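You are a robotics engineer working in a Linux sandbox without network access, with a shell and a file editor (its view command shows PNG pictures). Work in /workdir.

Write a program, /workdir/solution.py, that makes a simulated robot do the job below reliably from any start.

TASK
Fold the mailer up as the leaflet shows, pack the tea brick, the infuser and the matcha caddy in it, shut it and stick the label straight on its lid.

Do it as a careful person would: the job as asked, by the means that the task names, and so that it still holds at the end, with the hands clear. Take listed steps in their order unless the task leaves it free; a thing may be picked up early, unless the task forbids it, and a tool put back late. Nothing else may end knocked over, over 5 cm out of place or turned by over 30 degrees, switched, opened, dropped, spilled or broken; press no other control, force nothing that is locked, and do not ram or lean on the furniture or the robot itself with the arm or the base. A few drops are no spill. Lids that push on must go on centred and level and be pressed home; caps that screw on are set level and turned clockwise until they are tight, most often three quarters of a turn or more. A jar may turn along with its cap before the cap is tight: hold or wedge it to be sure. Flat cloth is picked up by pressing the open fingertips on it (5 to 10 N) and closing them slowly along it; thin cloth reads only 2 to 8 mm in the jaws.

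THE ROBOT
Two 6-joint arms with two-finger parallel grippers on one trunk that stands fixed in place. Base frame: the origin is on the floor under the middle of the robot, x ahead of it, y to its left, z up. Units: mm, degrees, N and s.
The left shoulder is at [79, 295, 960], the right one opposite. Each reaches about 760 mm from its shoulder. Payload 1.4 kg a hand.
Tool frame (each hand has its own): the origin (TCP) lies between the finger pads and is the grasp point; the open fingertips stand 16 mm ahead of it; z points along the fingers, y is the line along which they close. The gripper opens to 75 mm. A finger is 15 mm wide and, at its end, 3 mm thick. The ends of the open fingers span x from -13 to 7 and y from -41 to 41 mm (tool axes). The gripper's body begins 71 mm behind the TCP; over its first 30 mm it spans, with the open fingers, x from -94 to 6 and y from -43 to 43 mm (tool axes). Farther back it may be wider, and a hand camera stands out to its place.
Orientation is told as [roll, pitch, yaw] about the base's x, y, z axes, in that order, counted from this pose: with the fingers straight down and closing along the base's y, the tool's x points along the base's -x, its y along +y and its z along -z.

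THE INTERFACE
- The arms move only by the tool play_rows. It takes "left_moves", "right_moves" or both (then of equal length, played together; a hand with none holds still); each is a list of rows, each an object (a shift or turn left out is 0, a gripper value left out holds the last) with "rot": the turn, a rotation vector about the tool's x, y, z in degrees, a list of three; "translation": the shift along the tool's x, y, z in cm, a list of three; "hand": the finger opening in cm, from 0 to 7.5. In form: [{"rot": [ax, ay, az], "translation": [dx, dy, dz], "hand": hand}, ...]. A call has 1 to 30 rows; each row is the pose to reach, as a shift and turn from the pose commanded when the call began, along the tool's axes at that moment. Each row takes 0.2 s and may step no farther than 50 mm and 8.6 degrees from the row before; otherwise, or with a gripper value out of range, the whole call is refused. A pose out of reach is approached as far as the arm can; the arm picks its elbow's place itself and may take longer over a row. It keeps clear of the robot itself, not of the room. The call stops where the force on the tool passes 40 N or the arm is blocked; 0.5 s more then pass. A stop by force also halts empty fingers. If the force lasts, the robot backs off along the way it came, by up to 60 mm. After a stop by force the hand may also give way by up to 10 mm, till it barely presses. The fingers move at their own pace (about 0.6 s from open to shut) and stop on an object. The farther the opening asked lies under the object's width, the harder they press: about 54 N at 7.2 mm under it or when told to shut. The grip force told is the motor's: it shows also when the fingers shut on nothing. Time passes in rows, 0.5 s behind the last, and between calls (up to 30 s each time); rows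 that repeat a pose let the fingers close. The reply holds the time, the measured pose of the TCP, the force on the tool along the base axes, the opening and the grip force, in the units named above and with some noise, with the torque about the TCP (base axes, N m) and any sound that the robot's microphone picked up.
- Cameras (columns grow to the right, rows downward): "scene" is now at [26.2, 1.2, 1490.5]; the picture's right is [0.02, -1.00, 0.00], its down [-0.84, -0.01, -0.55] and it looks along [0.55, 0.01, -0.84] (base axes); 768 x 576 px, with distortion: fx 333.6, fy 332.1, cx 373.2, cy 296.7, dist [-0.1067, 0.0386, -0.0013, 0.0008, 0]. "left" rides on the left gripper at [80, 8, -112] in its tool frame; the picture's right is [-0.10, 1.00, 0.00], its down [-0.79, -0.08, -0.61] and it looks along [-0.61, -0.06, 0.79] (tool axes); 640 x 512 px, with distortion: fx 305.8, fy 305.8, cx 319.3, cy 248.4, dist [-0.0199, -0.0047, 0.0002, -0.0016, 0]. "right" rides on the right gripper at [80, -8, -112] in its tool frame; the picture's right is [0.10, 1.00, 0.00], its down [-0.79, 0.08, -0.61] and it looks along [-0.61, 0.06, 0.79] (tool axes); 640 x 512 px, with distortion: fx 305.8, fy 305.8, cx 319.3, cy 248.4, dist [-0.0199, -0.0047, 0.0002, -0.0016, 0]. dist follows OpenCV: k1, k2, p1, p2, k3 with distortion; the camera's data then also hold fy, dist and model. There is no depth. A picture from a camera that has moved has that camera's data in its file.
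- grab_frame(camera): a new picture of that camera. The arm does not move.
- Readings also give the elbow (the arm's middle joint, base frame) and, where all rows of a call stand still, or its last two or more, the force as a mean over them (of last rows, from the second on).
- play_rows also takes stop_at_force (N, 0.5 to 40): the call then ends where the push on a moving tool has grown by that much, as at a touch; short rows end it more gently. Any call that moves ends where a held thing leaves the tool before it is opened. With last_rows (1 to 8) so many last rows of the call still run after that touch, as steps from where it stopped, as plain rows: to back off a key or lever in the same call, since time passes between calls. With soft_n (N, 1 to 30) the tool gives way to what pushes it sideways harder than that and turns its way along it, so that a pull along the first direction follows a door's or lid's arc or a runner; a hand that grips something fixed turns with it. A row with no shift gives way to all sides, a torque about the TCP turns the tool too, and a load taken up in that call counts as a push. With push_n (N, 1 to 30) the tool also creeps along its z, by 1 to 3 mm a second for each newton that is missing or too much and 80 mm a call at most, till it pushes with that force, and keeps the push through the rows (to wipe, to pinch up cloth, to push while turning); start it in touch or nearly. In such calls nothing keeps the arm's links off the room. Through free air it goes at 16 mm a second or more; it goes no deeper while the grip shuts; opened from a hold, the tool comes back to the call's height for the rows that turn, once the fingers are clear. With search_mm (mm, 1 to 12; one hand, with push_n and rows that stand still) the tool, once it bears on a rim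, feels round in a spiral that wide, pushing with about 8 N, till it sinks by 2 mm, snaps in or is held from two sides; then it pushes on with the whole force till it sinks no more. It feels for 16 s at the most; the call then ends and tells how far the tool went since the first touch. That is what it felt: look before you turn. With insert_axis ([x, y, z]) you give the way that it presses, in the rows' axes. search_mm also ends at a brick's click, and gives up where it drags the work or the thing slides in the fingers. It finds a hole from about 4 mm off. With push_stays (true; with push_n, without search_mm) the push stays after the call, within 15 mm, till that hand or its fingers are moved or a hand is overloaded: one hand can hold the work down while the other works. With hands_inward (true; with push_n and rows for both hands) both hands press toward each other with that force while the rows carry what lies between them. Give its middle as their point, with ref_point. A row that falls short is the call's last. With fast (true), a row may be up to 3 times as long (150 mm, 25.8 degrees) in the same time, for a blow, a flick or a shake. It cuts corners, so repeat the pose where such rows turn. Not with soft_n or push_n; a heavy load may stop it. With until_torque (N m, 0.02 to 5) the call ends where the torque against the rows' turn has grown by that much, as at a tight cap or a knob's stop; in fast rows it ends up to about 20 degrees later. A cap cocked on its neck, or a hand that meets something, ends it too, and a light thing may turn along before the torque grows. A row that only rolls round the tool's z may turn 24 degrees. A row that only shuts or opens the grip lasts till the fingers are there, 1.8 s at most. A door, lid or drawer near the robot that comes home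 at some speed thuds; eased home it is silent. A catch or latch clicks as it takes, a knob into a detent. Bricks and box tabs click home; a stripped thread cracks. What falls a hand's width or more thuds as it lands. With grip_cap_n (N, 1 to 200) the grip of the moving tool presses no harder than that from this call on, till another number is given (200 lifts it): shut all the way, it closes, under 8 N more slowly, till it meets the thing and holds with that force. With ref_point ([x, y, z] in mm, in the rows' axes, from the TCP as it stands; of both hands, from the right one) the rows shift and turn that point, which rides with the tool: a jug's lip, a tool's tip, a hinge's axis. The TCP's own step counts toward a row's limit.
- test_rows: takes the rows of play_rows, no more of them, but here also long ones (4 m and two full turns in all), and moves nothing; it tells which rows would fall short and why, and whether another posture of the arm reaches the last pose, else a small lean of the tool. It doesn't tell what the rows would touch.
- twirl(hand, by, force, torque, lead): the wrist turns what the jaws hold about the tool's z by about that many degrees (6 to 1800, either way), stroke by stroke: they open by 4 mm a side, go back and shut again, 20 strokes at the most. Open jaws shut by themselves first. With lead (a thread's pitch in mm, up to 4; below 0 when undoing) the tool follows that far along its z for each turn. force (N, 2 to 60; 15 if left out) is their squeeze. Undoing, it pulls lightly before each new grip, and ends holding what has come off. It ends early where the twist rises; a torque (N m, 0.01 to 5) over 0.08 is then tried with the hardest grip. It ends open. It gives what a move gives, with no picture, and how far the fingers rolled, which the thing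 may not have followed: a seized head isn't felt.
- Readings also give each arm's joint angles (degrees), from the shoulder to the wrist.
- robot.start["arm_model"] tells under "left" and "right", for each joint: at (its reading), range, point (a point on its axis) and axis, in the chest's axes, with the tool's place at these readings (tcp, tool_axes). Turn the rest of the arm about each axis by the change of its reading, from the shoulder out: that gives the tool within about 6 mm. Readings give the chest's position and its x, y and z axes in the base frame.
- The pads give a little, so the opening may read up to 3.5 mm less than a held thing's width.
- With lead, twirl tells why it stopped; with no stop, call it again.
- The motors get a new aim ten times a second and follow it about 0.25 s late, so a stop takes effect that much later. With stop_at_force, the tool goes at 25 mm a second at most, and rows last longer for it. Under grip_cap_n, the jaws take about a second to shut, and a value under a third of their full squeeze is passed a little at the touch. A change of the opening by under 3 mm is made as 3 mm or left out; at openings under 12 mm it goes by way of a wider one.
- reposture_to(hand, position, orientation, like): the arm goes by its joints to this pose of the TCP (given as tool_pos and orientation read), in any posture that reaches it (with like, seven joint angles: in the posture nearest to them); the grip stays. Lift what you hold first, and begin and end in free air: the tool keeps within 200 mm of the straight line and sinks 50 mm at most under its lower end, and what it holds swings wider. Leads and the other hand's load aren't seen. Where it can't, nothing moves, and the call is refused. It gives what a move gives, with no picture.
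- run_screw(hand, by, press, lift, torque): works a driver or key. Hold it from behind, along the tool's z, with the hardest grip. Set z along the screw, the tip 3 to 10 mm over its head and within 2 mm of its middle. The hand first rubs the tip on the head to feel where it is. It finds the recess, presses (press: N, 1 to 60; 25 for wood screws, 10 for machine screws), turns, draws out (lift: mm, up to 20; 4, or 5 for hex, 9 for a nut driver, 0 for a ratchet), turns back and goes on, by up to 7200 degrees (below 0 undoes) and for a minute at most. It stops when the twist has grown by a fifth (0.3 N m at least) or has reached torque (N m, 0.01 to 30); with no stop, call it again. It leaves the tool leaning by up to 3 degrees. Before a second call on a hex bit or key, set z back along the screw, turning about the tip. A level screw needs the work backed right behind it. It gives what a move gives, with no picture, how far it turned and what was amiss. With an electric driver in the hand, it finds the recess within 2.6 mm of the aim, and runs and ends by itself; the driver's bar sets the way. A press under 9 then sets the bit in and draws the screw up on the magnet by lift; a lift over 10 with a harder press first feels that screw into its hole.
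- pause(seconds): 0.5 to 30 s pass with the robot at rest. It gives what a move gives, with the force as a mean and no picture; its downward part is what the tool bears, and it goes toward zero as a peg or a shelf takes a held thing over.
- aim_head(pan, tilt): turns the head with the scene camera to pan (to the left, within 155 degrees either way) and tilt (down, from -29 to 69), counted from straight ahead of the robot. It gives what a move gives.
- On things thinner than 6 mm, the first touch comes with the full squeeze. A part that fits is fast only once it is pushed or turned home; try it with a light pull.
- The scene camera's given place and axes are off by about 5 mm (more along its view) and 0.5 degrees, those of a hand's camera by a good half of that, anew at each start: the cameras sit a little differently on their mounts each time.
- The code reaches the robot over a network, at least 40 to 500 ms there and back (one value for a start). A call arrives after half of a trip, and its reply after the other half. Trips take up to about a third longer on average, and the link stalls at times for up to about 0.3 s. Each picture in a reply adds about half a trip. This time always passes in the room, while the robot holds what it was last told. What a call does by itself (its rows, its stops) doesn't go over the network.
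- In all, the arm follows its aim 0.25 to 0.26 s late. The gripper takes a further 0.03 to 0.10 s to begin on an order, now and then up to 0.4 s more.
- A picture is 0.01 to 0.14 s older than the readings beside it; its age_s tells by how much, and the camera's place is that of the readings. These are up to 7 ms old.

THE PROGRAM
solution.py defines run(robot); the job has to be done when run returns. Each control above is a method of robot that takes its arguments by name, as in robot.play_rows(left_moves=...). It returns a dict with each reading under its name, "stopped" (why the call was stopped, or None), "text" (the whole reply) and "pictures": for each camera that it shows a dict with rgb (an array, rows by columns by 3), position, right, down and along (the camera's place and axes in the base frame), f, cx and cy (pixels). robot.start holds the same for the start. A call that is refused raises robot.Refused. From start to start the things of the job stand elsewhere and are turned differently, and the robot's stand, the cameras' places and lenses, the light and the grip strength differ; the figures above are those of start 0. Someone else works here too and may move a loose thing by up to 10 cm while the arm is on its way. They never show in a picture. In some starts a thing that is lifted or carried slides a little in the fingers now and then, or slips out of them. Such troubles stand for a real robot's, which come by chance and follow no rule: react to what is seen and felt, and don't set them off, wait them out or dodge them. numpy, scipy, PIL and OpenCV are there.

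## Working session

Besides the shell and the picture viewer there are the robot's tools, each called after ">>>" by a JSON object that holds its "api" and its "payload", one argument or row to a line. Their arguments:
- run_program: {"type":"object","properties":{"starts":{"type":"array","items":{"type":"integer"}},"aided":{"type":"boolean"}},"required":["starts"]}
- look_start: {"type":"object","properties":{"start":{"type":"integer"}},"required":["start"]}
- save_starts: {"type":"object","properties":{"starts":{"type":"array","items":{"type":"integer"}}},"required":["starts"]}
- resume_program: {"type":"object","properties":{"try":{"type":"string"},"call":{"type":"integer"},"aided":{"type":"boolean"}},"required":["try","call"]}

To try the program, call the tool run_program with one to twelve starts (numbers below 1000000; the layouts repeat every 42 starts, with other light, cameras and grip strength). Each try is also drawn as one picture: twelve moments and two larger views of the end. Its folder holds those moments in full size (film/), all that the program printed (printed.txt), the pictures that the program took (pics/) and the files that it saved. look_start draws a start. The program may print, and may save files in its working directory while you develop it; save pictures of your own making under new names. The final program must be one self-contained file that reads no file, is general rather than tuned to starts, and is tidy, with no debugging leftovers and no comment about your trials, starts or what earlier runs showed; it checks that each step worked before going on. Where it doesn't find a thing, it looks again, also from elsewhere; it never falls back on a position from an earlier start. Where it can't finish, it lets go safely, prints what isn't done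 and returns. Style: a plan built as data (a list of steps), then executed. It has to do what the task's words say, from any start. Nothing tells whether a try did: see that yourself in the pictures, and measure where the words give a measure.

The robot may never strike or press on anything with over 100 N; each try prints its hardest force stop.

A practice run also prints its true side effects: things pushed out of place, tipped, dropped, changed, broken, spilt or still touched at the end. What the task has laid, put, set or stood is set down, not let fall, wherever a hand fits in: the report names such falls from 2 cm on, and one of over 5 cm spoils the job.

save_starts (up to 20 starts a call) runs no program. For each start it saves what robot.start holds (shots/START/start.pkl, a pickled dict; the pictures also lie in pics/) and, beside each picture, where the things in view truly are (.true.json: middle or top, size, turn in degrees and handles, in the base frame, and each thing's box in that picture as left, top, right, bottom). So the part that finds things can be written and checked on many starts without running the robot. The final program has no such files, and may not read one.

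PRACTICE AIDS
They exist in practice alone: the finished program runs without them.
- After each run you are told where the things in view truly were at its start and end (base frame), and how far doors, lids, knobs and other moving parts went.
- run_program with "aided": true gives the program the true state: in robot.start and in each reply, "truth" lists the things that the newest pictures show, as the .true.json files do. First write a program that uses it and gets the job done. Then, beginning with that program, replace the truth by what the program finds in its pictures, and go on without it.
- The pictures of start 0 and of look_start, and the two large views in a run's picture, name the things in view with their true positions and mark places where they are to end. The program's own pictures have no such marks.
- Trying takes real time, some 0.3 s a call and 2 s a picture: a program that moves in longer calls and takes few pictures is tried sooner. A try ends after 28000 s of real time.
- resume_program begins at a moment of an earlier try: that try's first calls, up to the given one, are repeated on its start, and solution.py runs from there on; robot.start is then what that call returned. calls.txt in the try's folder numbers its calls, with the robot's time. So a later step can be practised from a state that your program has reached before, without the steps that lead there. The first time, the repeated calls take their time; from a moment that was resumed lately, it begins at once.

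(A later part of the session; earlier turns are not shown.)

>>> {"api": "run_program", "payload": {
  "starts": [43,44,46,48,49,55,59,60,61,45],
  "aided": true
}}

```text
start 43: the program ran to its end; ended at 683 s after 342 calls; force stops 0; side effects: none; picture: runs/104_start43/film.png
truly, at the start (base frame, mm): mailer middle [392.0, -33.0, 741.0], turned -89.0 degrees; tea brick middle [466.0, 345.0, 755.0], turned -75.0 degrees; mailer inside top [396.0, -33.0, 743.0], turned -89.0 degrees; infuser middle [546.0, 365.0, 757.0], turned -79.0 degrees; matcha caddy middle [385.0, 338.0, 757.0], turned -79.0 degrees; label middle [458.0, -340.0, 815.0], turned -92.0 degrees; label feeder middle [498.0, -341.0, 777.0], turned -92.0 degrees; mailer right inner wall middle [396.0, -215.0, 741.0], turned to 0.0 degrees (shut 90.0, open 0.0); mailer right wall top middle [395.0, -185.0, 741.0], turned to 0.0 degrees (shut 90.0, open 0.0); mailer right front ear middle [313.0, -149.0, 741.0], turned to -0.0 degrees (shut 90.0, open 0.0); mailer right outer wall middle [395.0, -154.0, 741.0], turned to -0.0 degrees (shut 90.0, open 0.0); order tray middle [470.0, 350.0, 744.0], turned -79.0 degrees; mailer right back ear middle [476.0, -145.0, 741.0], turned to 0.0 degrees (shut 90.0, open 0.0)
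truly, at the end (base frame, mm): mailer middle [395.0, 23.0, 741.0], turned -89.0 degrees; label middle [395.0, 1.0, 796.0], turned -89.0 degrees; mailer left wall top middle [394.0, 113.0, 797.0], turned to 80.6 degrees (shut 90.0, open 0.0); mailer right wall top middle [397.0, -68.0, 797.0], turned to 80.4 degrees (shut 90.0, open 0.0); mailer left outer wall middle [394.0, 116.0, 769.0], turned to 89.6 degrees (shut 90.0, open 0.0); mailer left inner wall middle [394.0, 109.0, 771.0], turned to 98.6 degrees (shut 90.0, open 0.0); mailer right outer wall middle [397.0, -71.0, 769.0], turned to 89.6 degrees (shut 90.0, open 0.0); mailer right inner wall middle [397.0, -64.0, 771.0], turned to 98.8 degrees (shut 90.0, open 0.0); order tray middle [470.0, 350.0, 744.0], turned -79.0 degrees; label feeder middle [498.0, -341.0, 777.0], turned -92.0 degrees; mailer lid middle [396.0, 23.0, 794.0], turned to 91.4 degrees (shut 90.0, open 0.0); mailer back wall middle [450.0, 24.0, 769.0], turned to 91.0 degrees (shut 90.0, open 0.0); mailer tuck flap middle [343.0, 22.0, 768.0], turned to 88.1 degrees (shut 90.0, open 0.0); mailer front wall middle [340.0, 22.0, 769.0], turned to 89.4 degrees (shut 90.0, open 0.0); mailer leaflet middle [813.0, -35.0, 873.0], turned -84.0 degrees
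truly, parts that move: mailer right inner wall turns from 90 (shut) to 0 (open) degrees: 0 at the start, 0 to 111.6 on the way, 98.8 at the end; mailer right wall top turns from 90 (shut) to 0 (open) degrees: 0 at the start, 0 to 98.4 on the way, 80.4 at the end; mailer right front ear turns from 90 (shut) to 0 (open) degrees: -0 at the start, -4.2 to 154.4 on the way, 89.5 at the end; mailer right outer wall turns from 90 (shut) to 0 (open) degrees: -0 at the start, -0.1 to 90.3 on the way, 89.6 at the end; mailer right back ear turns from 90 (shut) to 0 (open) degrees: 0 at the start, -69.8 to 157.4 on the way, 89.5 at the end; mailer left inner wall turns from 90 (shut) to 0 (open) degrees: 0 at the start, 0 to 105.6 on the way, 98.6 at the end; mailer left wall top turns from 90 (shut) to 0 (open) degrees: 0 at the start, 0 to 98.1 on the way, 80.6 at the end; mailer left outer wall turns from 90 (shut) to 0 (open) degrees: -0 at the start, -0 to 90 on the way, 89.6 at the end

start 44: the program ran to its end; ended at 725 s after 344 calls; force stops 0; side effects: none; picture: runs/104_start44/film.png
truly, at the start (base frame, mm): mailer middle [456.0, -72.0, 741.0], turned -107.0 degrees; tea brick middle [497.0, 306.0, 755.0], turned 109.0 degrees; mailer inside top [460.0, -73.0, 743.0], turned -107.0 degrees; infuser middle [418.0, 280.0, 757.0], turned 105.0 degrees; matcha caddy middle [577.0, 319.0, 757.0], turned 105.0 degrees; label middle [522.0, -370.0, 815.0], turned -98.0 degrees; mailer right inner wall middle [401.0, -246.0, 741.0], turned to 0.0 degrees (shut 90.0, open 0.0); mailer right wall top middle [410.0, -217.0, 741.0], turned to 0.0 degrees (shut 90.0, open 0.0); label feeder middle [561.0, -376.0, 777.0], turned -98.0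 degrees; order tray middle [494.0, 301.0, 744.0], turned 105.0 degrees; mailer right outer wall middle [419.0, -188.0, 741.0], turned to -0.0 degrees (shut 90.0, open 0.0); mailer right front ear middle [344.0, -157.0, 741.0], turned to -0.0 degrees (shut 90.0, open 0.0); mailer right back ear middle [499.0, -206.0, 741.0], turned to 0.0 degrees (shut 90.0, open 0.0)
truly, at the end (base frame, mm): mailer middle [401.0, 27.0, 741.0], turned -90.0 degrees; label middle [403.0, 7.0, 796.0], turned -90.0 degrees; mailer left wall top middle [401.0, 117.0, 797.0], turned to 80.6 degrees (shut 90.0, open 0.0); mailer right wall top middle [400.0, -63.0, 797.0], turned to 80.5 degrees (shut 90.0, open 0.0); mailer left outer wall middle [402.0, 121.0, 769.0], turned to 89.6 degrees (shut 90.0, open 0.0); mailer right outer wall middle [400.0, -66.0, 769.0], turned to 89.6 degrees (shut 90.0, open 0.0); mailer left inner wall middle [401.0, 114.0, 771.0], turned to 98.6 degrees (shut 90.0, open 0.0); mailer right inner wall middle [400.0, -59.0, 771.0], turned to 98.6 degrees (shut 90.0, open 0.0); order tray middle [494.0, 301.0, 744.0], turned 105.0 degrees; mailer lid middle [402.0, 27.0, 794.0], turned to 91.4 degrees (shut 90.0, open 0.0); mailer back wall middle [456.0, 27.0, 769.0], turned to 91.1 degrees (shut 90.0, open 0.0); mailer front wall middle [345.0, 27.0, 769.0], turned to 89.4 degrees (shut 90.0, open 0.0); label feeder middle [561.0, -376.0, 777.0], turned -98.0 degrees
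truly, parts that move: mailer right inner wall turns from 90 (shut) to 0 (open) degrees: 0 at the start, 0 to 112 on the way, 98.6 at the end; mailer right wall top turns from 90 (shut) to 0 (open) degrees: 0 at the start, 0 to 98.3 on the way, 80.5 at the end; mailer right outer wall turns from 90 (shut) to 0 (open) degrees: -0 at the start, -0.1 to 90.2 on the way, 89.6 at the end; mailer right front ear turns from 90 (shut) to 0 (open) degrees: -0 at the start, -3.4 to 155.4 on the way, 89.5 at the end; mailer right back ear turns from 90 (shut) to 0 (open) degrees: 0 at the start, -70.5 to 161.6 on the way, 89.5 at the end; mailer left outer wall turns from 90 (shut) to 0 (open) degrees: 0 at the start, 0 to 90 on the way, 89.6 at the end; mailer left wall top turns from 90 (shut) to 0 (open) degrees: 0.1 at the start, 0.1 to 98.5 on the way, 80.6 at the end; mailer left front ear turns from 90 (shut) to 0 (open) degrees: 0.1 at the start, -3.4 to 154 on the way, 89.5 at the end

start 46: the program ran to its end; ended at 783 s after 350 calls; force stops 1, the hardest at 40 N; side effects: none; picture: runs/104_start46/film.png
truly, at the start (base frame, mm): mailer middle [442.0, -27.0, 741.0], turned -95.0 degrees; tea brick middle [533.0, 321.0, 755.0], turned -93.0 degrees; mailer inside top [446.0, -27.0, 743.0], turned -95.0 degrees; infuser middle [616.0, 316.0, 757.0], turned -97.0 degrees; matcha caddy middle [454.0, 340.0, 757.0], turned -97.0 degrees; label middle [450.0, -350.0, 815.0], turned -58.0 degrees; mailer right front ear middle [351.0, -134.0, 741.0], turned to -0.0 degrees (shut 90.0, open 0.0); mailer front wall middle [359.0, -20.0, 741.0], turned to 0.0 degrees (shut 90.0, open 0.0); mailer right outer wall middle [432.0, -148.0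, 741.0], turned to -0.0 degrees (shut 90.0, open 0.0); mailer left inner wall middle [457.0, 155.0, 741.0], turned to 0.0 degrees (shut 90.0, open 0.0); mailer right wall top middle [430.0, -178.0, 741.0], turned to 0.0 degrees (shut 90.0, open 0.0); mailer left front ear middle [370.0, 94.0, 741.0], turned to -0.0 degrees (shut 90.0, open 0.0); mailer left wall top middle [454.0, 124.0, 741.0], turned to 0.0 degrees (shut 90.0, open 0.0); mailer right inner wall middle [427.0, -208.0, 741.0], turned to 0.0 degrees (shut 90.0, open 0.0); mailer left outer wall middle [452.0, 94.0, 741.0], turned to -0.0 degrees (shut 90.0, open 0.0); mailer right back ear middle [514.0, -147.0, 741.0], turned to 0.0 degrees (shut 90.0, open 0.0)
truly, at the end (base frame, mm): mailer middle [392.0, 24.0, 741.0], turned -89.0 degrees; label middle [388.0, 0.0, 796.0], turned -90.0 degrees; mailer left wall top middle [391.0, 114.0, 797.0], turned to 80.6 degrees (shut 90.0, open 0.0); mailer right wall top middle [394.0, -66.0, 797.0], turned to 80.9 degrees (shut 90.0, open 0.0); mailer left outer wall middle [391.0, 117.0, 769.0], turned to 89.6 degrees (shut 90.0, open 0.0); mailer left inner wall middle [391.0, 110.0, 771.0], turned to 98.5 degrees (shut 90.0, open 0.0); mailer right outer wall middle [394.0, -70.0, 769.0], turned to 89.6 degrees (shut 90.0, open 0.0); mailer right inner wall middle [394.0, -62.0, 771.0], turned to 98.3 degrees (shut 90.0, open 0.0); label feeder middle [484.0, -329.0, 777.0], turned -58.0 degrees; mailer lid middle [393.0, 24.0, 794.0], turned to 91.5 degrees (shut 90.0, open 0.0); order tray middle [538.0, 325.0, 744.0], turned -97.0 degrees; mailer back wall middle [447.0, 25.0, 769.0], turned to 91.0 degrees (shut 90.0, open 0.0); mailer front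 wall middle [337.0, 23.0, 769.0], turned to 89.4 degrees (shut 90.0, open 0.0)
truly, parts that move: mailer right front ear turns from 90 (shut) to 0 (open) degrees: -0 at the start, -2.5 to 153.6 on the way, 89.5 at the end; mailer front wall turns from 90 (shut) to 0 (open) degrees: 0 at the start, 0 to 135.9 on the way, 89.4 at the end; mailer right outer wall turns from 90 (shut) to 0 (open) degrees: -0 at the start, -0.1 to 90.1 on the way, 89.6 at the end; mailer left inner wall turns from 90 (shut) to 0 (open) degrees: 0 at the start, 0 to 112.1 on the way, 98.5 at the end; mailer right wall top turns from 90 (shut) to 0 (open) degrees: 0 at the start, 0 to 98.4 on the way, 80.9 at the end; mailer left front ear turns from 90 (shut) to 0 (open) degrees: -0 at the start, -2.5 to 154 on the way, 89.5 at the end; mailer left wall top turns from 90 (shut) to 0 (open) degrees: 0 at the start, 0 to 98 on the way, 80.6 at the end; mailer right inner wall turns from 90 (shut) to 0 (open) degrees: 0 at the start, 0 to 110.9 on the way, 98.3 at the end

start 48: the program ran to its end; ended at 691 s after 350 calls; force stops 1, the hardest at 40 N; side effects: none; picture: runs/104_start48/film.png
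truly, at the start (base frame, mm): mailer middle [332.0, 151.0, 741.0], turned -96.0 degrees; tea brick middle [434.0, 441.0, 755.0], turned -90.0 degrees; mailer inside top [336.0, 151.0, 743.0], turned -96.0 degrees; infuser middle [517.0, 439.0, 757.0], turned -94.0 degrees; matcha caddy middle [355.0, 456.0, 757.0], turned -94.0 degrees; label middle [355.0, -217.0, 815.0], turned -95.0 degrees; mailer right front ear middle [239.0, 46.0, 741.0], turned to -0.0 degrees (shut 90.0, open 0.0); mailer right wall top middle [316.0, 0.0, 741.0], turned to 0.0 degrees (shut 90.0, open 0.0); mailer right outer wall middle [319.0, 31.0, 741.0], turned to -0.0 degrees (shut 90.0, open 0.0); mailer right inner wall middle [313.0, -30.0, 741.0], turned to 0.0 degrees (shut 90.0, open 0.0); mailer right back ear middle [401.0, 29.0, 741.0], turned to 0.0 degrees (shut 90.0, open 0.0); mailer front wall middle [249.0, 160.0, 741.0], turned to 0.0 degrees (shut 90.0, open 0.0); mailer back wall middle [414.0, 143.0, 741.0], turned to -0.0 degrees (shut 90.0, open 0.0); mailer right lid wing middle [486.0, 33.0, 741.0], turned to 0.0 degrees (shut 90.0, open 0.0); label feeder middle [395.0, -220.0, 777.0], turned -95.0 degrees; mailer lid middle [495.0, 134.0, 741.0], turned to -0.0 degrees (shut 90.0, open 0.0)
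truly, at the end (base frame, mm): mailer middle [382.0, 43.0, 741.0], turned -91.0 degrees; label middle [382.0, 24.0, 796.0], turned -91.0 degrees; label feeder middle [395.0, -220.0, 777.0], turned -95.0 degrees; mailer left wall top middle [383.0, 133.0, 797.0], turned to 80.2 degrees (shut 90.0, open 0.0); mailer right wall top middle [381.0, -47.0, 797.0], turned to 80.5 degrees (shut 90.0, open 0.0); mailer left outer wall middle [383.0, 136.0, 769.0], turned to 89.6 degrees (shut 90.0, open 0.0); mailer left inner wall middle [383.0, 129.0, 771.0], turned to 99.0 degrees (shut 90.0, open 0.0); mailer right outer wall middle [381.0, -51.0, 769.0], turned to 89.6 degrees (shut 90.0, open 0.0); mailer right inner wall middle [381.0, -43.0, 771.0], turned to 98.6 degrees (shut 90.0, open 0.0); mailer lid middle [383.0, 43.0, 794.0], turned to 91.4 degrees (shut 90.0, open 0.0); mailer back wall middle [437.0, 42.0, 769.0], turned to 91.1 degrees (shut 90.0, open 0.0); mailer front wall middle [326.0, 44.0, 769.0], turned to 89.3 degrees (shut 90.0, open 0.0); order tray middle [439.0, 445.0, 744.0], turned -94.0 degrees; mailer leaflet middle [776.0, 78.0, 873.0], turned -93.0 degrees
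truly, parts that move: mailer right front ear turns from 90 (shut) to 0 (open) degrees: -0 at the start, -7.8 to 154.3 on the way, 89.5 at the end; mailer right wall top turns from 90 (shut) to 0 (open) degrees: 0 at the start, 0 to 98.4 on the way, 80.5 at the end; mailer right outer wall turns from 90 (shut) to 0 (open) degrees: -0 at the start, -0.1 to 90.3 on the way, 89.6 at the end; mailer right inner wall turns from 90 (shut) to 0 (open) degrees: 0 at the start, 0 to 110.2 on the way, 98.6 at the end; mailer right back ear turns from 90 (shut) to 0 (open) degrees: 0 at the start, -71.6 to 154.9 on the way, 89.5 at the end; mailer front wall turns from 90 (shut) to 0 (open) degrees: 0 at the start, 0 to 139.2 on the way, 89.3 at the end; mailer back wall turns from 90 (shut) to 0 (open) degrees: -0 at the start, -0.7 to 160.3 on the way, 91.1 at the end; mailer right lid wing turns from 90 (shut) to 0 (open) degrees: 0 at the start, 0 to 160.4 on the way, 93.7 at the end

start 49: the program ran to its end; ended at 759 s after 375 calls; force stops 0; side effects: none; picture: runs/104_start49/film.png
truly, at the start (base frame, mm): mailer middle [458.0, 55.0, 741.0], turned -111.0 degrees; tea brick middle [517.0, 420.0, 755.0], turned -91.0 degrees; mailer inside top [462.0, 54.0, 743.0], turned -111.0 degrees; infuser middle [600.0, 416.0, 757.0], turned -95.0 degrees; matcha caddy middle [439.0, 437.0, 757.0], turned -95.0 degrees; label middle [519.0, -245.0, 815.0], turned -115.0 degrees; mailer right front ear middle [341.0, -22.0, 741.0], turned to -0.0 degrees (shut 90.0, open 0.0); mailer right wall top middle [403.0, -87.0, 741.0], turned to 0.0 degrees (shut 90.0, open 0.0); mailer right inner wall middle [392.0, -115.0, 741.0], turned to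 0.0 degrees (shut 90.0, open 0.0); mailer right outer wall middle [414.0, -58.0, 741.0], turned to -0.0 degrees (shut 90.0, open 0.0); mailer front wall middle [381.0, 85.0, 741.0], turned to 0.0 degrees (shut 90.0, open 0.0); mailer right back ear middle [493.0, -81.0, 741.0], turned to 0.0 degrees (shut 90.0, open 0.0); mailer back wall middle [535.0, 25.0, 741.0], turned to -0.0 degrees (shut 90.0, open 0.0); mailer left front ear middle [423.0, 191.0, 741.0], turned to -0.0 degrees (shut 90.0, open 0.0); mailer right lid wing middle [576.0, -100.0, 741.0], turned to 0.0 degrees (shut 90.0, open 0.0); mailer left outer wall middle [501.0, 168.0, 741.0], turned to -0.0 degrees (shut 90.0, open 0.0)
truly, at the end (base frame, mm): mailer middle [392.0, 32.0, 741.0], turned -90.0 degrees; label middle [392.0, 12.0, 796.0], turned -90.0 degrees; mailer left wall top middle [392.0, 122.0, 797.0], turned to 80.6 degrees (shut 90.0, open 0.0); mailer right wall top middle [393.0, -58.0, 797.0], turned to 81.0 degrees (shut 90.0, open 0.0); mailer left outer wall middle [392.0, 125.0, 769.0], turned to 89.6 degrees (shut 90.0, open 0.0); mailer left inner wall middle [392.0, 118.0, 771.0], turned to 98.5 degrees (shut 90.0, open 0.0); mailer right outer wall middle [393.0, -62.0, 769.0], turned to 89.6 degrees (shut 90.0, open 0.0); mailer right inner wall middle [393.0, -54.0, 771.0], turned to 98.2 degrees (shut 90.0, open 0.0); label feeder middle [555.0, -262.0, 777.0], turned -115.0 degrees; mailer lid middle [393.0, 32.0, 794.0], turned to 91.4 degrees (shut 90.0, open 0.0); mailer back wall middle [447.0, 32.0, 769.0], turned to 91.1 degrees (shut 90.0, open 0.0); mailer tuck flap middle [340.0, 32.0, 768.0], turned to 88.1 degrees (shut 90.0, open 0.0); mailer front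 wall middle [336.0, 32.0, 769.0], turned to 89.4 degrees (shut 90.0, open 0.0); order tray middle [523.0, 424.0, 744.0], turned -95.0 degrees
truly, parts that move: mailer right front ear turns from 90 (shut) to 0 (open) degrees: -0 at the start, -11 to 154.1 on the way, 89.5 at the end; mailer right wall top turns from 90 (shut) to 0 (open) degrees: 0 at the start, 0 to 98.3 on the way, 81 at the end; mailer right inner wall turns from 90 (shut) to 0 (open) degrees: 0 at the start, 0 to 111 on the way, 98.2 at the end; mailer right outer wall turns from 90 (shut) to 0 (open) degrees: -0 at the start, -0.1 to 90.2 on the way, 89.6 at the end; mailer front wall turns from 90 (shut) to 0 (open) degrees: 0 at the start, 0 to 140.1 on the way, 89.4 at the end; mailer right back ear turns from 90 (shut) to 0 (open) degrees: 0 at the start, -73.1 to 157.2 on the way, 89.5 at the end; mailer back wall turns from 90 (shut) to 0 (open) degrees: -0 at the start, -0.7 to 160.8 on the way, 91.1 at the end; mailer left front ear turns from 90 (shut) to 0 (open) degrees: -0 at the start, -11 to 155.3 on the way, 89.5 at the end

start 55: the program ran to its end; ended at 804 s after 345 calls; force stops 0; side effects: none; picture: runs/104_start55/film.png
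truly, at the start (base frame, mm): mailer middle [327.0, 62.0, 741.0], turned -103.0 degrees; tea brick middle [436.0, 382.0, 755.0], turned -100.0 degrees; mailer inside top [331.0, 61.0, 743.0], turned -103.0 degrees; infuser middle [518.0, 365.0, 757.0], turned -104.0 degrees; matcha caddy middle [361.0, 410.0, 757.0], turned -104.0 degrees; label middle [423.0, -315.0, 815.0], turned -72.0 degrees; mailer right outer wall middle [300.0, -56.0, 741.0], turned to -0.0 degrees (shut 90.0, open 0.0); mailer right front ear middle [222.0, -31.0, 741.0], turned to -0.0 degrees (shut 90.0, open 0.0); mailer right wall top middle [293.0, -86.0, 741.0], turned to 0.0 degrees (shut 90.0, open 0.0); mailer right inner wall middle [286.0, -116.0, 741.0], turned to 0.0 degrees (shut 90.0, open 0.0); mailer front wall middle [246.0, 80.0, 741.0], turned to 0.0 degrees (shut 90.0, open 0.0); mailer right back ear middle [381.0, -68.0, 741.0], turned to 0.0 degrees (shut 90.0, open 0.0); mailer left front ear middle [273.0, 192.0, 741.0], turned to -0.0 degrees (shut 90.0, open 0.0); mailer left inner wall middle [368.0, 239.0, 741.0], turned to 0.0 degrees (shut 90.0, open 0.0); mailer left wall top middle [361.0, 210.0, 741.0], turned to 0.0 degrees (shut 90.0, open 0.0); mailer back wall middle [408.0, 43.0, 741.0], turned to -0.0 degrees (shut 90.0, open 0.0)
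truly, at the end (base frame, mm): mailer middle [400.0, 21.0, 741.0], turned -90.0 degrees; label middle [402.0, 0.0, 796.0], turned -89.0 degrees; mailer left wall top middle [399.0, 111.0, 797.0], turned to 80.9 degrees (shut 90.0, open 0.0); mailer right wall top middle [400.0, -69.0, 797.0], turned to 80.5 degrees (shut 90.0, open 0.0); mailer left outer wall middle [399.0, 115.0, 769.0], turned to 89.6 degrees (shut 90.0, open 0.0); mailer left inner wall middle [399.0, 108.0, 771.0], turned to 98.3 degrees (shut 90.0, open 0.0); mailer right outer wall middle [400.0, -72.0, 769.0], turned to 89.6 degrees (shut 90.0, open 0.0); label feeder middle [461.0, -302.0, 777.0], turned -72.0 degrees; mailer right inner wall middle [400.0, -65.0, 771.0], turned to 98.6 degrees (shut 90.0, open 0.0); order tray middle [442.0, 385.0, 744.0], turned -104.0 degrees; mailer lid middle [400.0, 21.0, 794.0], turned to 91.5 degrees (shut 90.0, open 0.0); mailer back wall middle [455.0, 22.0, 769.0], turned to 91.0 degrees (shut 90.0, open 0.0); mailer front wall middle [344.0, 21.0, 769.0], turned to 89.4 degrees (shut 90.0, open 0.0); mailer leaflet middle [787.0, 69.0, 873.0], turned -87.0 degrees
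truly, parts that move: mailer right outer wall turns from 90 (shut) to 0 (open) degrees: -0 at the start, -0.1 to 90.3 on the way, 89.6 at the end; mailer right front ear turns from 90 (shut) to 0 (open) degrees: -0 at the start, -4.7 to 154.2 on the way, 89.5 at the end; mailer right wall top turns from 90 (shut) to 0 (open) degrees: 0 at the start, 0 to 98.4 on the way, 80.5 at the end; mailer right inner wall turns from 90 (shut) to 0 (open) degrees: 0 at the start, 0 to 110.8 on the way, 98.6 at the end; mailer front wall turns from 90 (shut) to 0 (open) degrees: 0 at the start, 0 to 137.4 on the way, 89.4 at the end; mailer right back ear turns from 90 (shut) to 0 (open) degrees: 0 at the start, -70.2 to 156.4 on the way, 89.5 at the end; mailer left front ear turns from 90 (shut) to 0 (open) degrees: -0 at the start, -4.7 to 154.5 on the way, 89.5 at the end; mailer left inner wall turns from 90 (shut) to 0 (open) degrees: 0 at the start, 0 to 111.6 on the way, 98.3 at the end

start 59: the program ran to its end; ended at 786 s after 341 calls; force stops 0; side effects: none; picture: runs/104_start59/film.png
truly, at the start (base frame, mm): mailer middle [326.0, -70.0, 741.0], turned -83.0 degrees; tea brick middle [425.0, 303.0, 755.0], turned -94.0 degrees; mailer inside top [330.0, -69.0, 743.0], turned -83.0 degrees; infuser middle [508.0, 295.0, 757.0], turned -98.0 degrees; matcha caddy middle [347.0, 324.0, 757.0], turned -98.0 degrees; label middle [407.0, -410.0, 815.0], turned -82.0 degrees; mailer left inner wall middle [305.0, 111.0, 741.0], turned to 0.0 degrees (shut 90.0, open 0.0); order tray middle [431.0, 306.0, 744.0], turned -98.0 degrees; mailer front wall middle [244.0, -80.0, 741.0], turned to 0.0 degrees (shut 90.0, open 0.0); mailer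 left wall top middle [308.0, 81.0, 741.0], turned to 0.0 degrees (shut 90.0, open 0.0); mailer right front ear middle [258.0, -193.0, 741.0], turned to -0.0 degrees (shut 90.0, open 0.0); mailer left outer wall middle [312.0, 50.0, 741.0], turned to -0.0 degrees (shut 90.0, open 0.0); mailer left back ear middle [394.0, 53.0, 741.0], turned to 0.0 degrees (shut 90.0, open 0.0); mailer left front ear middle [231.0, 34.0, 741.0], turned to -0.0 degrees (shut 90.0, open 0.0); mailer right outer wall middle [340.0, -190.0, 741.0], turned to -0.0 degrees (shut 90.0, open 0.0); mailer back wall middle [409.0, -60.0, 741.0], turned to -0.0 degrees (shut 90.0, open 0.0)
truly, at the end (base frame, mm): mailer middle [387.0, 34.0, 741.0], turned -88.0 degrees; label middle [387.0, 10.0, 797.0], turned -88.0 degrees; mailer left wall top middle [384.0, 124.0, 797.0], turned to 81.3 degrees (shut 90.0, open 0.0); mailer right wall top middle [390.0, -56.0, 797.0], turned to 80.9 degrees (shut 90.0, open 0.0); order tray middle [431.0, 306.0, 744.0], turned -98.0 degrees; mailer left outer wall middle [384.0, 128.0, 769.0], turned to 89.6 degrees (shut 90.0, open 0.0); mailer right outer wall middle [391.0, -59.0, 769.0], turned to 89.6 degrees (shut 90.0, open 0.0); mailer left inner wall middle [384.0, 121.0, 771.0], turned to 97.8 degrees (shut 90.0, open 0.0); mailer right inner wall middle [390.0, -52.0, 771.0], turned to 98.2 degrees (shut 90.0, open 0.0); mailer lid middle [388.0, 34.0, 794.0], turned to 91.4 degrees (shut 90.0, open 0.0); mailer back wall middle [442.0, 36.0, 769.0], turned to 91.1 degrees (shut 90.0, open 0.0); mailer front wall middle [331.0, 32.0, 769.0], turned to 89.3 degrees (shut 90.0, open 0.0); label feeder middle [447.0, -404.0, 777.0], turned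 -82.0 degrees; mailer leaflet middle [752.0, -57.0, 873.0], turned -94.0 degrees
truly, parts that move: mailer left inner wall turns from 90 (shut) to 0 (open) degrees: 0 at the start, 0 to 106 on the way, 97.8 at the end; mailer front wall turns from 90 (shut) to 0 (open) degrees: 0 at the start, 0 to 140.5 on the way, 89.3 at the end; mailer left wall top turns from 90 (shut) to 0 (open) degrees: 0 at the start, 0 to 98.3 on the way, 81.3 at the end; mailer right front ear turns from 90 (shut) to 0 (open) degrees: -0 at the start, -11.6 to 155.3 on the way, 89.5 at the end; mailer left outer wall turns from 90 (shut) to 0 (open) degrees: -0 at the start, -0 to 89.8 on the way, 89.6 at the end; mailer left back ear turns from 90 (shut) to 0 (open) degrees: 0 at the start, -70.9 to 161.2 on the way, 89.5 at the end; mailer left front ear turns from 90 (shut) to 0 (open) degrees: -0 at the start, -11.6 to 154.1 on the way, 89.5 at the end; mailer right outer wall turns from 90 (shut) to 0 (open) degrees: -0 at the start, -0.1 to 90.3 on the way, 89.6 at the end

start 60: the program ran to its end; ended at 226 s after 116 calls; force stops 0; side effects: none; picture: runs/104_start60/film.png
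truly, at the start (base frame, mm): mailer middle [313.0, 32.0, 741.0], turned -82.0 degrees; tea brick middle [408.0, 429.0, 755.0], turned 157.0 degrees; mailer inside top [317.0, 32.0, 743.0], turned -82.0 degrees; infuser middle [374.0, 353.0, 757.0], turned 153.0 degrees; matcha caddy middle [452.0, 496.0, 757.0], turned 153.0 degrees; label middle [359.0, -304.0, 815.0], turned -88.0 degrees; mailer front wall middle [231.0, 20.0, 741.0], turned to 0.0 degrees (shut 90.0, open 0.0); mailer right front ear middle [247.0, -93.0, 741.0], turned to -0.0 degrees (shut 90.0, open 0.0); mailer right outer wall middle [329.0, -88.0, 741.0], turned to -0.0 degrees (shut 90.0, open 0.0); mailer right wall top middle [333.0, -119.0, 741.0], turned to 0.0 degrees (shut 90.0, open 0.0); mailer back wall middle [395.0, 43.0, 741.0], turned to -0.0 degrees (shut 90.0, open 0.0); mailer right back ear middle [409.0, -70.0, 741.0], turned to 0.0 degrees (shut 90.0, open 0.0); mailer left front ear middle [216.0, 134.0, 741.0], turned to -0.0 degrees (shut 90.0, open 0.0); mailer right inner wall middle [338.0, -149.0, 741.0], turned to 0.0 degrees (shut 90.0, open 0.0); mailer left outer wall middle [296.0, 151.0, 741.0], turned to -0.0 degrees (shut 90.0, open 0.0); order tray middle [409.0, 423.0, 744.0], turned 153.0 degrees
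truly, at the end (base frame, mm): mailer middle [346.0, 9.0, 742.0], turned -74.0 degrees; tea brick middle [408.0, 429.0, 755.0], turned 157.0 degrees; mailer inside top [350.0, 10.0, 743.0], turned -74.0 degrees; infuser middle [374.0, 353.0, 757.0], turned 153.0 degrees; matcha caddy middle [452.0, 496.0, 757.0], turned 153.0 degrees; label middle [359.0, -304.0, 815.0], turned -88.0 degrees; mailer right inner wall middle [395.0, -166.0, 742.0], turned to -0.0 degrees (shut 90.0, open 0.0); label feeder middle [399.0, -303.0, 777.0], turned -88.0 degrees; mailer right wall top middle [387.0, -137.0, 742.0], turned to -0.0 degrees (shut 90.0, open 0.0); mailer left back ear middle [394.0, 141.0, 742.0], turned to 0.1 degrees (shut 90.0, open 0.0); mailer right outer wall middle [378.0, -107.0, 742.0], turned to 0.3 degrees (shut 90.0, open 0.0); mailer left inner wall middle [297.0, 185.0, 742.0], turned to -0.0 degrees (shut 90.0, open 0.0); mailer left lid wing middle [478.0, 152.0, 742.0], turned to 0.0 degrees (shut 90.0, open 0.0); mailer left wall top middle [305.0, 156.0, 742.0], turned to -0.0 degrees (shut 90.0, open 0.0); mailer right front ear middle [298.0, -123.0, 746.0], turned to 0.0 degrees (shut 90.0, open 0.0); mailer left outer wall middle [313.0, 126.0, 742.0], turned to 0.2 degrees (shut 90.0, open 0.0)
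truly, parts that move: mailer front wall turns from 90 (shut) to 0 (open) degrees: 0 at the start, 0 to 19.4 on the way, 9.5 at the end; mailer right front ear turns from 90 (shut) to 0 (open) degrees: -0 at the start, -0 to -0 on the way, 0 at the end; mailer right outer wall turns from 90 (shut) to 0 (open) degrees: -0 at the start, -0 to 0.4 on the way, 0.3 at the end; mailer right wall top turns from 90 (shut) to 0 (open) degrees: 0 at the start, 0 to 0 on the way, -0 at the end; mailer back wall turns from 90 (shut) to 0 (open) degrees: -0 at the start, -2.4 to 0.1 on the way, -0.4 at the end; mailer right back ear turns from 90 (shut) to 0 (open) degrees: 0 at the start, 0 to 0.1 on the way, 0.1 at the end; mailer left front ear turns from 90 (shut) to 0 (open) degrees: -0 at the start, -0 to -0 on the way, 0 at the end; mailer right inner wall turns from 90 (shut) to 0 (open) degrees: 0 at the start, 0 to 0 on the way, -0 at the end

start 61: the program ran to its end; ended at 703 s after 339 calls; force stops 0; side effects: none; picture: runs/104_start61/film.png
truly, at the start (base frame, mm): mailer middle [311.0, -13.0, 741.0], turned -94.0 degrees; tea brick middle [368.0, 274.0, 755.0], turned -89.0 degrees; mailer inside top [315.0, -13.0, 743.0], turned -94.0 degrees; infuser middle [451.0, 273.0, 757.0], turned -93.0 degrees; matcha caddy middle [289.0, 287.0, 757.0], turned -93.0 degrees; label middle [376.0, -376.0, 815.0], turned -117.0 degrees; mailer front wall middle [229.0, -8.0, 741.0], turned to 0.0 degrees (shut 90.0, open 0.0); mailer right front ear middle [222.0, -122.0, 741.0], turned to -0.0 degrees (shut 90.0, open 0.0); mailer right outer wall middle [303.0, -134.0, 741.0], turned to -0.0 degrees (shut 90.0, open 0.0); mailer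 right wall top middle [301.0, -165.0, 741.0], turned to 0.0 degrees (shut 90.0, open 0.0); mailer back wall middle [394.0, -19.0, 741.0], turned to -0.0 degrees (shut 90.0, open 0.0); mailer left inner wall middle [324.0, 169.0, 741.0], turned to 0.0 degrees (shut 90.0, open 0.0); mailer left wall top middle [322.0, 138.0, 741.0], turned to 0.0 degrees (shut 90.0, open 0.0); mailer right back ear middle [385.0, -133.0, 741.0], turned to 0.0 degrees (shut 90.0, open 0.0); mailer left outer wall middle [319.0, 108.0, 741.0], turned to -0.0 degrees (shut 90.0, open 0.0); mailer right inner wall middle [299.0, -195.0, 741.0], turned to 0.0 degrees (shut 90.0, open 0.0)
truly, at the end (base frame, mm): mailer middle [389.0, 28.0, 741.0], turned -88.0 degrees; label middle [390.0, 9.0, 796.0], turned -88.0 degrees; mailer left wall top middle [387.0, 118.0, 797.0], turned to 80.4 degrees (shut 90.0, open 0.0); mailer right wall top middle [392.0, -62.0, 797.0], turned to 80.3 degrees (shut 90.0, open 0.0); order tray middle [374.0, 277.0, 744.0], turned -93.0 degrees; mailer left outer wall middle [387.0, 121.0, 769.0], turned to 89.6 degrees (shut 90.0, open 0.0); mailer right outer wall middle [392.0, -66.0, 769.0], turned to 89.6 degrees (shut 90.0, open 0.0); mailer left inner wall middle [387.0, 114.0, 771.0], turned to 98.7 degrees (shut 90.0, open 0.0); mailer right inner wall middle [392.0, -59.0, 771.0], turned to 98.8 degrees (shut 90.0, open 0.0); mailer lid middle [390.0, 28.0, 794.0], turned to 91.5 degrees (shut 90.0, open 0.0); mailer back wall middle [444.0, 29.0, 769.0], turned to 91.0 degrees (shut 90.0, open 0.0); label feeder middle [412.0, -394.0, 777.0], turned -117.0 degrees; mailer front wall middle [334.0, 26.0, 769.0], turned to 89.4 degrees (shut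 90.0, open 0.0); mailer leaflet middle [733.0, -87.0, 873.0], turned -83.0 degrees
truly, parts that move: mailer front wall turns from 90 (shut) to 0 (open) degrees: 0 at the start, 0 to 136.6 on the way, 89.4 at the end; mailer right front ear turns from 90 (shut) to 0 (open) degrees: -0 at the start, -3.4 to 154.4 on the way, 89.5 at the end; mailer right outer wall turns from 90 (shut) to 0 (open) degrees: -0 at the start, -0.1 to 90.2 on the way, 89.6 at the end; mailer right wall top turns from 90 (shut) to 0 (open) degrees: 0 at the start, 0 to 98.3 on the way, 80.3 at the end; mailer back wall turns from 90 (shut) to 0 (open) degrees: -0 at the start, -0.8 to 161 on the way, 91 at the end; mailer left inner wall turns from 90 (shut) to 0 (open) degrees: 0 at the start, 0 to 111.8 on the way, 98.7 at the end; mailer left wall top turns from 90 (shut) to 0 (open) degrees: 0 at the start, 0 to 98.2 on the way, 80.4 at the end; mailer right back ear turns from 90 (shut) to 0 (open) degrees: 0 at the start, -73.1 to 154.5 on the way, 89.5 at the end

start 45: the program ran to its end; ended at 888 s after 436 calls; force stops 1, the hardest at 40 N; side effects: none; picture: runs/104_start45/film.png
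truly, at the start (base frame, mm): mailer middle [284.0, -55.0, 741.0], turned -71.0 degrees; tea brick middle [408.0, 301.0, 755.0], turned 76.0 degrees; mailer inside top [288.0, -53.0, 743.0], turned -71.0 degrees; infuser middle [328.0, 322.0, 757.0], turned 72.0 degrees; matcha caddy middle [482.0, 268.0, 757.0], turned 72.0 degrees; label middle [299.0, -394.0, 815.0], turned -84.0 degrees; order tray middle [402.0, 298.0, 744.0], turned 72.0 degrees; mailer left back ear middle [324.0, 80.0, 741.0], turned to 0.0 degrees (shut 90.0, open 0.0); mailer left inner wall middle [224.0, 117.0, 741.0], turned to 0.0 degrees (shut 90.0, open 0.0); mailer left lid wing middle [407.0, 96.0, 741.0], turned to 0.0 degrees (shut 90.0, open 0.0); mailer front wall middle [206.0, -82.0, 741.0], turned to 0.0 degrees (shut 90.0, open 0.0); mailer left wall top middle [234.0, 89.0, 741.0], turned to 0.0 degrees (shut 90.0, open 0.0); mailer back wall middle [363.0, -27.0, 741.0], turned to -0.0 degrees (shut 90.0, open 0.0); mailer left outer wall middle [244.0, 60.0, 741.0], turned to -0.0 degrees (shut 90.0, open 0.0); mailer right outer wall middle [324.0, -169.0, 741.0], turned to -0.0 degrees (shut 90.0, open 0.0); mailer right front ear middle [245.0, -189.0, 741.0], turned to -0.0 degrees (shut 90.0, open 0.0)
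truly, at the end (base frame, mm): mailer middle [395.0, 32.0, 741.0], turned -90.0 degrees; label middle [372.0, -157.0, 829.0], turned -133.0 degrees; mailer left wall top middle [395.0, 122.0, 797.0], turned to 80.7 degrees (shut 90.0, open 0.0); mailer right wall top middle [396.0, -59.0, 797.0], turned to 80.2 degrees (shut 90.0, open 0.0); order tray middle [402.0, 298.0, 744.0], turned 72.0 degrees; mailer left outer wall middle [395.0, 125.0, 769.0], turned to 89.6 degrees (shut 90.0, open 0.0); mailer right outer wall middle [396.0, -62.0, 769.0], turned to 89.6 degrees (shut 90.0, open 0.0); mailer left inner wall middle [395.0, 118.0, 771.0], turned to 98.4 degrees (shut 90.0, open 0.0); mailer right inner wall middle [396.0, -55.0, 771.0], turned to 98.9 degrees (shut 90.0, open 0.0); mailer lid middle [396.0, 32.0, 794.0], turned to 91.5 degrees (shut 90.0, open 0.0); mailer back wall middle [450.0, 32.0, 769.0], turned to 91.0 degrees (shut 90.0, open 0.0); label feeder middle [339.0, -389.0, 777.0], turned -85.0 degrees; mailer front wall middle [340.0, 32.0, 769.0], turned to 89.3 degrees (shut 90.0, open 0.0); mailer leaflet middle [764.0, -80.0, 873.0], turned -91.0 degrees
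truly, parts that move: mailer left back ear turns from 90 (shut) to 0 (open) degrees: 0 at the start, -73 to 159.4 on the way, 89.5 at the end; mailer left inner wall turns from 90 (shut) to 0 (open) degrees: 0 at the start, 0 to 113.4 on the way, 98.4 at the end; mailer left lid wing turns from 90 (shut) to 0 (open) degrees: 0 at the start, -0.4 to 161 on the way, 92.7 at the end; mailer front wall turns from 90 (shut) to 0 (open) degrees: 0 at the start, 0 to 137.4 on the way, 89.3 at the end; mailer left wall top turns from 90 (shut) to 0 (open) degrees: 0 at the start, 0 to 98.2 on the way, 80.7 at the end; mailer back wall turns from 90 (shut) to 0 (open) degrees: -0 at the start, -0.8 to 160.8 on the way, 91 at the end; mailer left outer wall turns from 90 (shut) to 0 (open) degrees: -0 at the start, -0 to 90.1 on the way, 89.6 at the end; mailer right outer wall turns from 90 (shut) to 0 (open) degrees: -0 at the start, -0.1 to 90.3 on the way, 89.6 at the end
```

```bash
cd /workdir; sh dev/s 104; sed -n '/\] t=.* stick_label/,$p' runs/104_start45/log.txt | cut -c1-200 | head -40; cat src/i_label.py
```

```text
== runs/104_start43
[0]survey [5]bring_in_reach [15]calibrate [33]calibrate [51]prise_front [62]lift_lid [79]crease_front [94]crease_back [112]fold_side [141]fold_side [170]lean_lid_back [181]pack [197]pack [213]pack [229]fold_wing [248]fold_wing [267]fold_tuck [281]wings_in [290]tuck_in [312]press_lid [319]stick_label [342]END 
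== runs/104_start44
[0]survey [5]bring_in_reach [15]calibrate [33]calibrate [51]prise_front [62]lift_lid [74]crease_front [97]crease_back [114]fold_side [143]fold_side [172]lean_lid_back [183]pack [199]pack [215]pack [231]fold_wing [250]fold_wing [269]fold_tuck [283]wings_in [292]tuck_in [314]press_lid [321]stick_label [344]END 
== runs/104_start45
[0]survey [5]bring_in_reach [10]calibrate [28]calibrate [46]prise_front [57]lift_lid [74]crease_front [95]crease_back [113]fold_side [142]fold_side [173]fold_side [194]lean_lid_back [205]pack 
  ! the tea brick is not in the fingers
[223]pack [243]pack [259]pack [275]fold_wing [294]fold_wing [313]fold_tuck [327]wings_in [336]tuck_in [358]press_lid [365]stick_label 
  ! the label has stayed on its feeder
[389]stick_label 
  ! stopped in row 6 (right hand): the force on the tool passed its limit at 40 N (the readings are from after
[412]stick_label 
  ! a pose is out of reach

STOP 436 given up

== runs/104_start46
[0]survey [5]bring_in_reach [15]calibrate [33]calibrate [51]prise_front 
  ! stopped in row 29 (left hand): the force on the tool passed its limit at 40 N (the readings are from after
[70]lift_lid [82]crease_front [102]crease_back [119]fold_side [149]fold_side [178]lean_lid_back [189]pack [205]pack [221]pack [237]fold_wing [256]fold_wing [275]fold_tuck [289]wings_in [298]tuck_in [320]press_lid [327]stick_label [350]END 
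== runs/104_start48
[0]survey [5]bring_in_reach [10]calibrate [28]calibrate [46]prise_front 
  ! stopped in row 26 (left hand): the force on the tool passed its limit at 40 N (the readings are from after
[65]lift_lid [77]crease_front [102]crease_back [120]fold_side [149]fold_side [178]lean_lid_back [189]pack [205]pack [221]pack [237]fold_wing [256]fold_wing [275]fold_tuck [289]wings_in [298]tuck_in [320]press_lid [327]stick_label [350]END 
== runs/104_start49
[0]survey [5]bring_in_reach [15]calibrate [33]calibrate [51]prise_front [62]lift_lid [74]crease_front [105]crease_back [123]fold_side [152]fold_side [181]lean_lid_back [192]pack [208]pack [224]pack 
  ! the matcha caddy is not in the fingers
[242]pack [262]fold_wing [281]fold_wing [300]fold_tuck [314]wings_in [323]tuck_in [345]press_lid [352]stick_label [375]END 
== runs/104_start55
[0]survey [5]bring_in_reach [15]calibrate [33]calibrate [51]prise_front [62]lift_lid [74]crease_front [98]crease_back [115]fold_side [144]fold_side [173]lean_lid_back [184]pack [200]pack [216]pack [232]fold_wing [251]fold_wing [270]fold_tuck [284]wings_in [293]tuck_in [315]press_lid [322]stick_label [345]END 
== runs/104_start59
[0]survey [5]bring_in_reach [10]calibrate [28]calibrate [46]prise_front [57]lift_lid [70]crease_front [94]crease_back [111]fold_side [140]fold_side [169]lean_lid_back [180]pack [196]pack [212]pack [228]fold_wing [247]fold_wing [266]fold_tuck [280]wings_in [289]tuck_in [311]press_lid [318]stick_label [341]END 
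== runs/104_start60
[0]survey [5]bring_in_reach [10]calibrate [28]calibrate [46]prise_front [57]lift_lid 
  ! the lid's wing is not in the fingers
[77]lift_lid 
  ! a pose is out of reach
[96]lift_lid 
  ! the lid's wing is not in the fingers

STOP 116 given up

== runs/104_start61
[0]survey [5]bring_in_reach [10]calibrate [28]calibrate [46]prise_front [57]lift_lid [71]crease_front [91]crease_back [109]fold_side [138]fold_side [167]lean_lid_back [178]pack [194]pack [210]pack [226]fold_wing [245]fold_wing [264]fold_tuck [278]wings_in [287]tuck_in [309]press_lid [316]stick_label [339]END 
[365] t=786 stick_label
  367 seek label 0.91 d(-4,2,-1) at(-96,-426,75,6,0)
  374 seek label 0.89 d(-4,0,0) at(-78,-427,75,8,0)
TROUBLE 374 [('stick_label', 'slant = take_label(job)'), ('take_label', 'require(seek_thing(job.rig.look("right"), "label", label, 5)')]
     377 after l(6,199,124)d(-1,1,-2)F(-3,0,0)g75.0 r(-107,-426,165)d(-2,-1,-3)F(-3,0,-3)g0.0 l=92 box(1,6,0)
Trouble trying to stick the label on: the label has stayed on its feeder
  388 sight (100,90,96) (393,27,0) d(-2,-5,0) l=101/92 t=90? lw=96? rw=95? ro=89 lo=91 
  389 seek label 0.31 d(152,333,64) at(-78,-427,75,8,0)
[389] t=824 stick_label
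  391 seek label 0.95 d(-7,1,-1) at(-78,-427,75,8,0)
   NOTE 396 ['stopped in row 6 (right hand): the force on the tool passed its limit at 40 N (the readings are from after the stop); the commanded pose is now the me']
TROUBLE 398 [('stick_label', 'slant = take_label(job)'), ('take_label', 'job.rig.move({"right": [under(way, 2, 20, opening) for openi')]
     401 after l(9,198,125)d(0,0,0)F(0,0,0)g75.0 r(-103,-431,95)d(0,0,0)F(0,0,0)g0.1 l=92 box(2,5,0)
Trouble trying to stick the label on: stopped in row 6 (right hand): the force on the tool passed its limit at 40 N (the readings are from after the stop); the commanded pose is now the measured one
  411 sight (99,88,56) (394,26,0) d(-1,-6,0) l=107/92 t=90? lw=96? rw=95? ro=89 lo=90 
  412 seek label 0.32 d(106,124,-8) at(-31,-215,92,-10,66)
[412] t=855 stick_label
  414 seek label 0.61 d(44,-10,-3) at(-87,-393,140,-16,78)
  416 seek label 0.62 d(-169,15,-1) at(-133,-472,165,-32,85)
   NOTE 417 ["right hand out of reach, approached as far as the arm can: row 9 (row 9: the arm would meet the robot's body; short by 15.0 mm and 6.0 degrees)"]
   NOTE 419 ["right hand out of reach, approached as far as the arm can: row 1 (row 1: the arm would meet the robot's body; short by 19.0 mm and 7.0 degrees)"]
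   NOTE 421 ["right hand out of reach, approached as far as the arm can: row 1 (row 1: the arm would meet the robot's body; short by 19.0 mm and 7.0 degrees)"]
TROUBLE 422 [('take_label', 'label = job.find("right", "label")'), ('find', 'self.rig.move({hand: [At(view, 75), At()]}, speed=220)')]
     425 after l(-122,454,199)d(0,0,-1)F(-3,-1,-2)g75.0 r(-246,-474,185)d(0,0,0)F(1,0,0)g74.8  box(1,6,0)
Trouble trying to stick the label on: a pose is out of reach
  435 sight (100,99,45) (394,24,0) d(-1,-8,0) l=109/92 t=90? lw=96? rw=95? ro=91 lo=88 
  436 seek label 0.32 d(94,88,-79) at(-27,-184,89,44,100)
STOP 436 given up


# ---------------------------------------------------------------- the label

LID_TOP = 56.0
LABEL_SPOT = vec(0, -20, LID_TOP)


def pinch(tilt, slant, roll=0):
    """Axes of the right hand with one finger above the other, pointing along x and down by the tilt."""
    return turn(Y * tilt) @ turn(Z * slant) @ np.column_stack([-Y, -Z, X]) @ turn(Z * roll)


def take_label(job):
    """Lifts the label's free end with the lower finger, pinches it and peels it off. Returns its slant in the fingers."""
    def under(way, x, z, opening):
        return At(label @ frame((x - 43, 0, z), pinch(*way)) @ frame((2, -opening / 2, 13)), opening)

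    def merit(way):
        room = job.hands["right"].room(under(way, 0, -5, 44), under(way, 32, 105, 0))
        return min(room, 12) - np.abs(vec(*way) - (45, 0, 0)).sum() / 15

    label = job.find("right", "label")
    way = max(itertools.product((40, 45, 50, 55, 60), (-15, -10, -5, 0, 5, 10), (0, 10, 20, 30)), key=merit)
    job.rig.move({"right": [At(grip=44)]})
    job.rig.swing("right", under(way, -22, 45, 44).pose)
    job.rig.move({"right": [under(way, -15, 15, 44), under(way, -5, -5, 44), under(way, 0, -3, 44)]}, speed=50)
    job.rig.move({"right": [under(way, 2, 20, 44)]}, speed=30)
    job.rig.move({"right": [under(way, 2, 20, opening) for opening in (36, 28, 20, 13, 0)] + [At(rows=2)]})
    job.taken["right"] = under(way, 0, 3, 0).pose
    job.rig.move({"right": [under(way, 12, 55, 0), under(way, 32, 105, 0)]}, speed=40)
    require(seek_thing(job.rig.look("right"), "label", label, 5)[1] < 0.6, "the label has stayed on its feeder")
    return way[1]


def stick_label(job):
    def lay(tilt, angle, up=0, back=0):
        tip = LABEL_SPOT + vec(40.5 - back - 74 * cos(angle), slant / 2, up + 74 * sin(angle))
        return At(job.box @ frame(tip, pinch(tilt, slant)) @ frame(-X))

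    def dab(u, force):
        point, axes = LABEL_SPOT + u * X, lean(10, 45, 0)
        return [to(point + 14 * Z, axes, push=0), to(point, axes, speed=30), At(push=-force * Z, rows=3)]

    slant = take_label(job)
    job.sight(["left"])
    job.rig.move({"right": [lay(50, 54, 50), lay(50, 54, 8)]})
    job.rig.move({"right": [lay(50, 54, -1), lay(45, 35), lay(40, 12)]}, speed=30)
    del job.taken["right"]
    job.move("left", [to((30, 60, 130), lean(10, 45, 0), grip=0), *dab(29, 4)])
    job.rig.move({"right": [At(grip=14)]})
    job.rig.move({"right": [lay(40, 10, 0, 30)]}, speed=30)
    job.rig.move({"right": [lay(45, 10, 40, 50), At(frame(-120 * Y) @ lay(60, 10, 70, 30).pose)]})
    job.move("left", [At(push=0), *dab(29, 0)[:1], *dab(0, 6), At(push=0), *dab(0, 0)[:1], *dab(-29, 6), At(push=0), to((-20, 30, 120), lean(10, 45, 0))])


def is_labelled(job):
    job.inspect()
    place, score = seek_thing(job.rig.look("scene"), "label", job.box @ frame(LABEL_SPOT), 60)
    return score > 0.5 and (np.abs(gap(place, job.box @ frame(LABEL_SPOT))) < (12, 25, 1, 1, 1, 6)).all()
```

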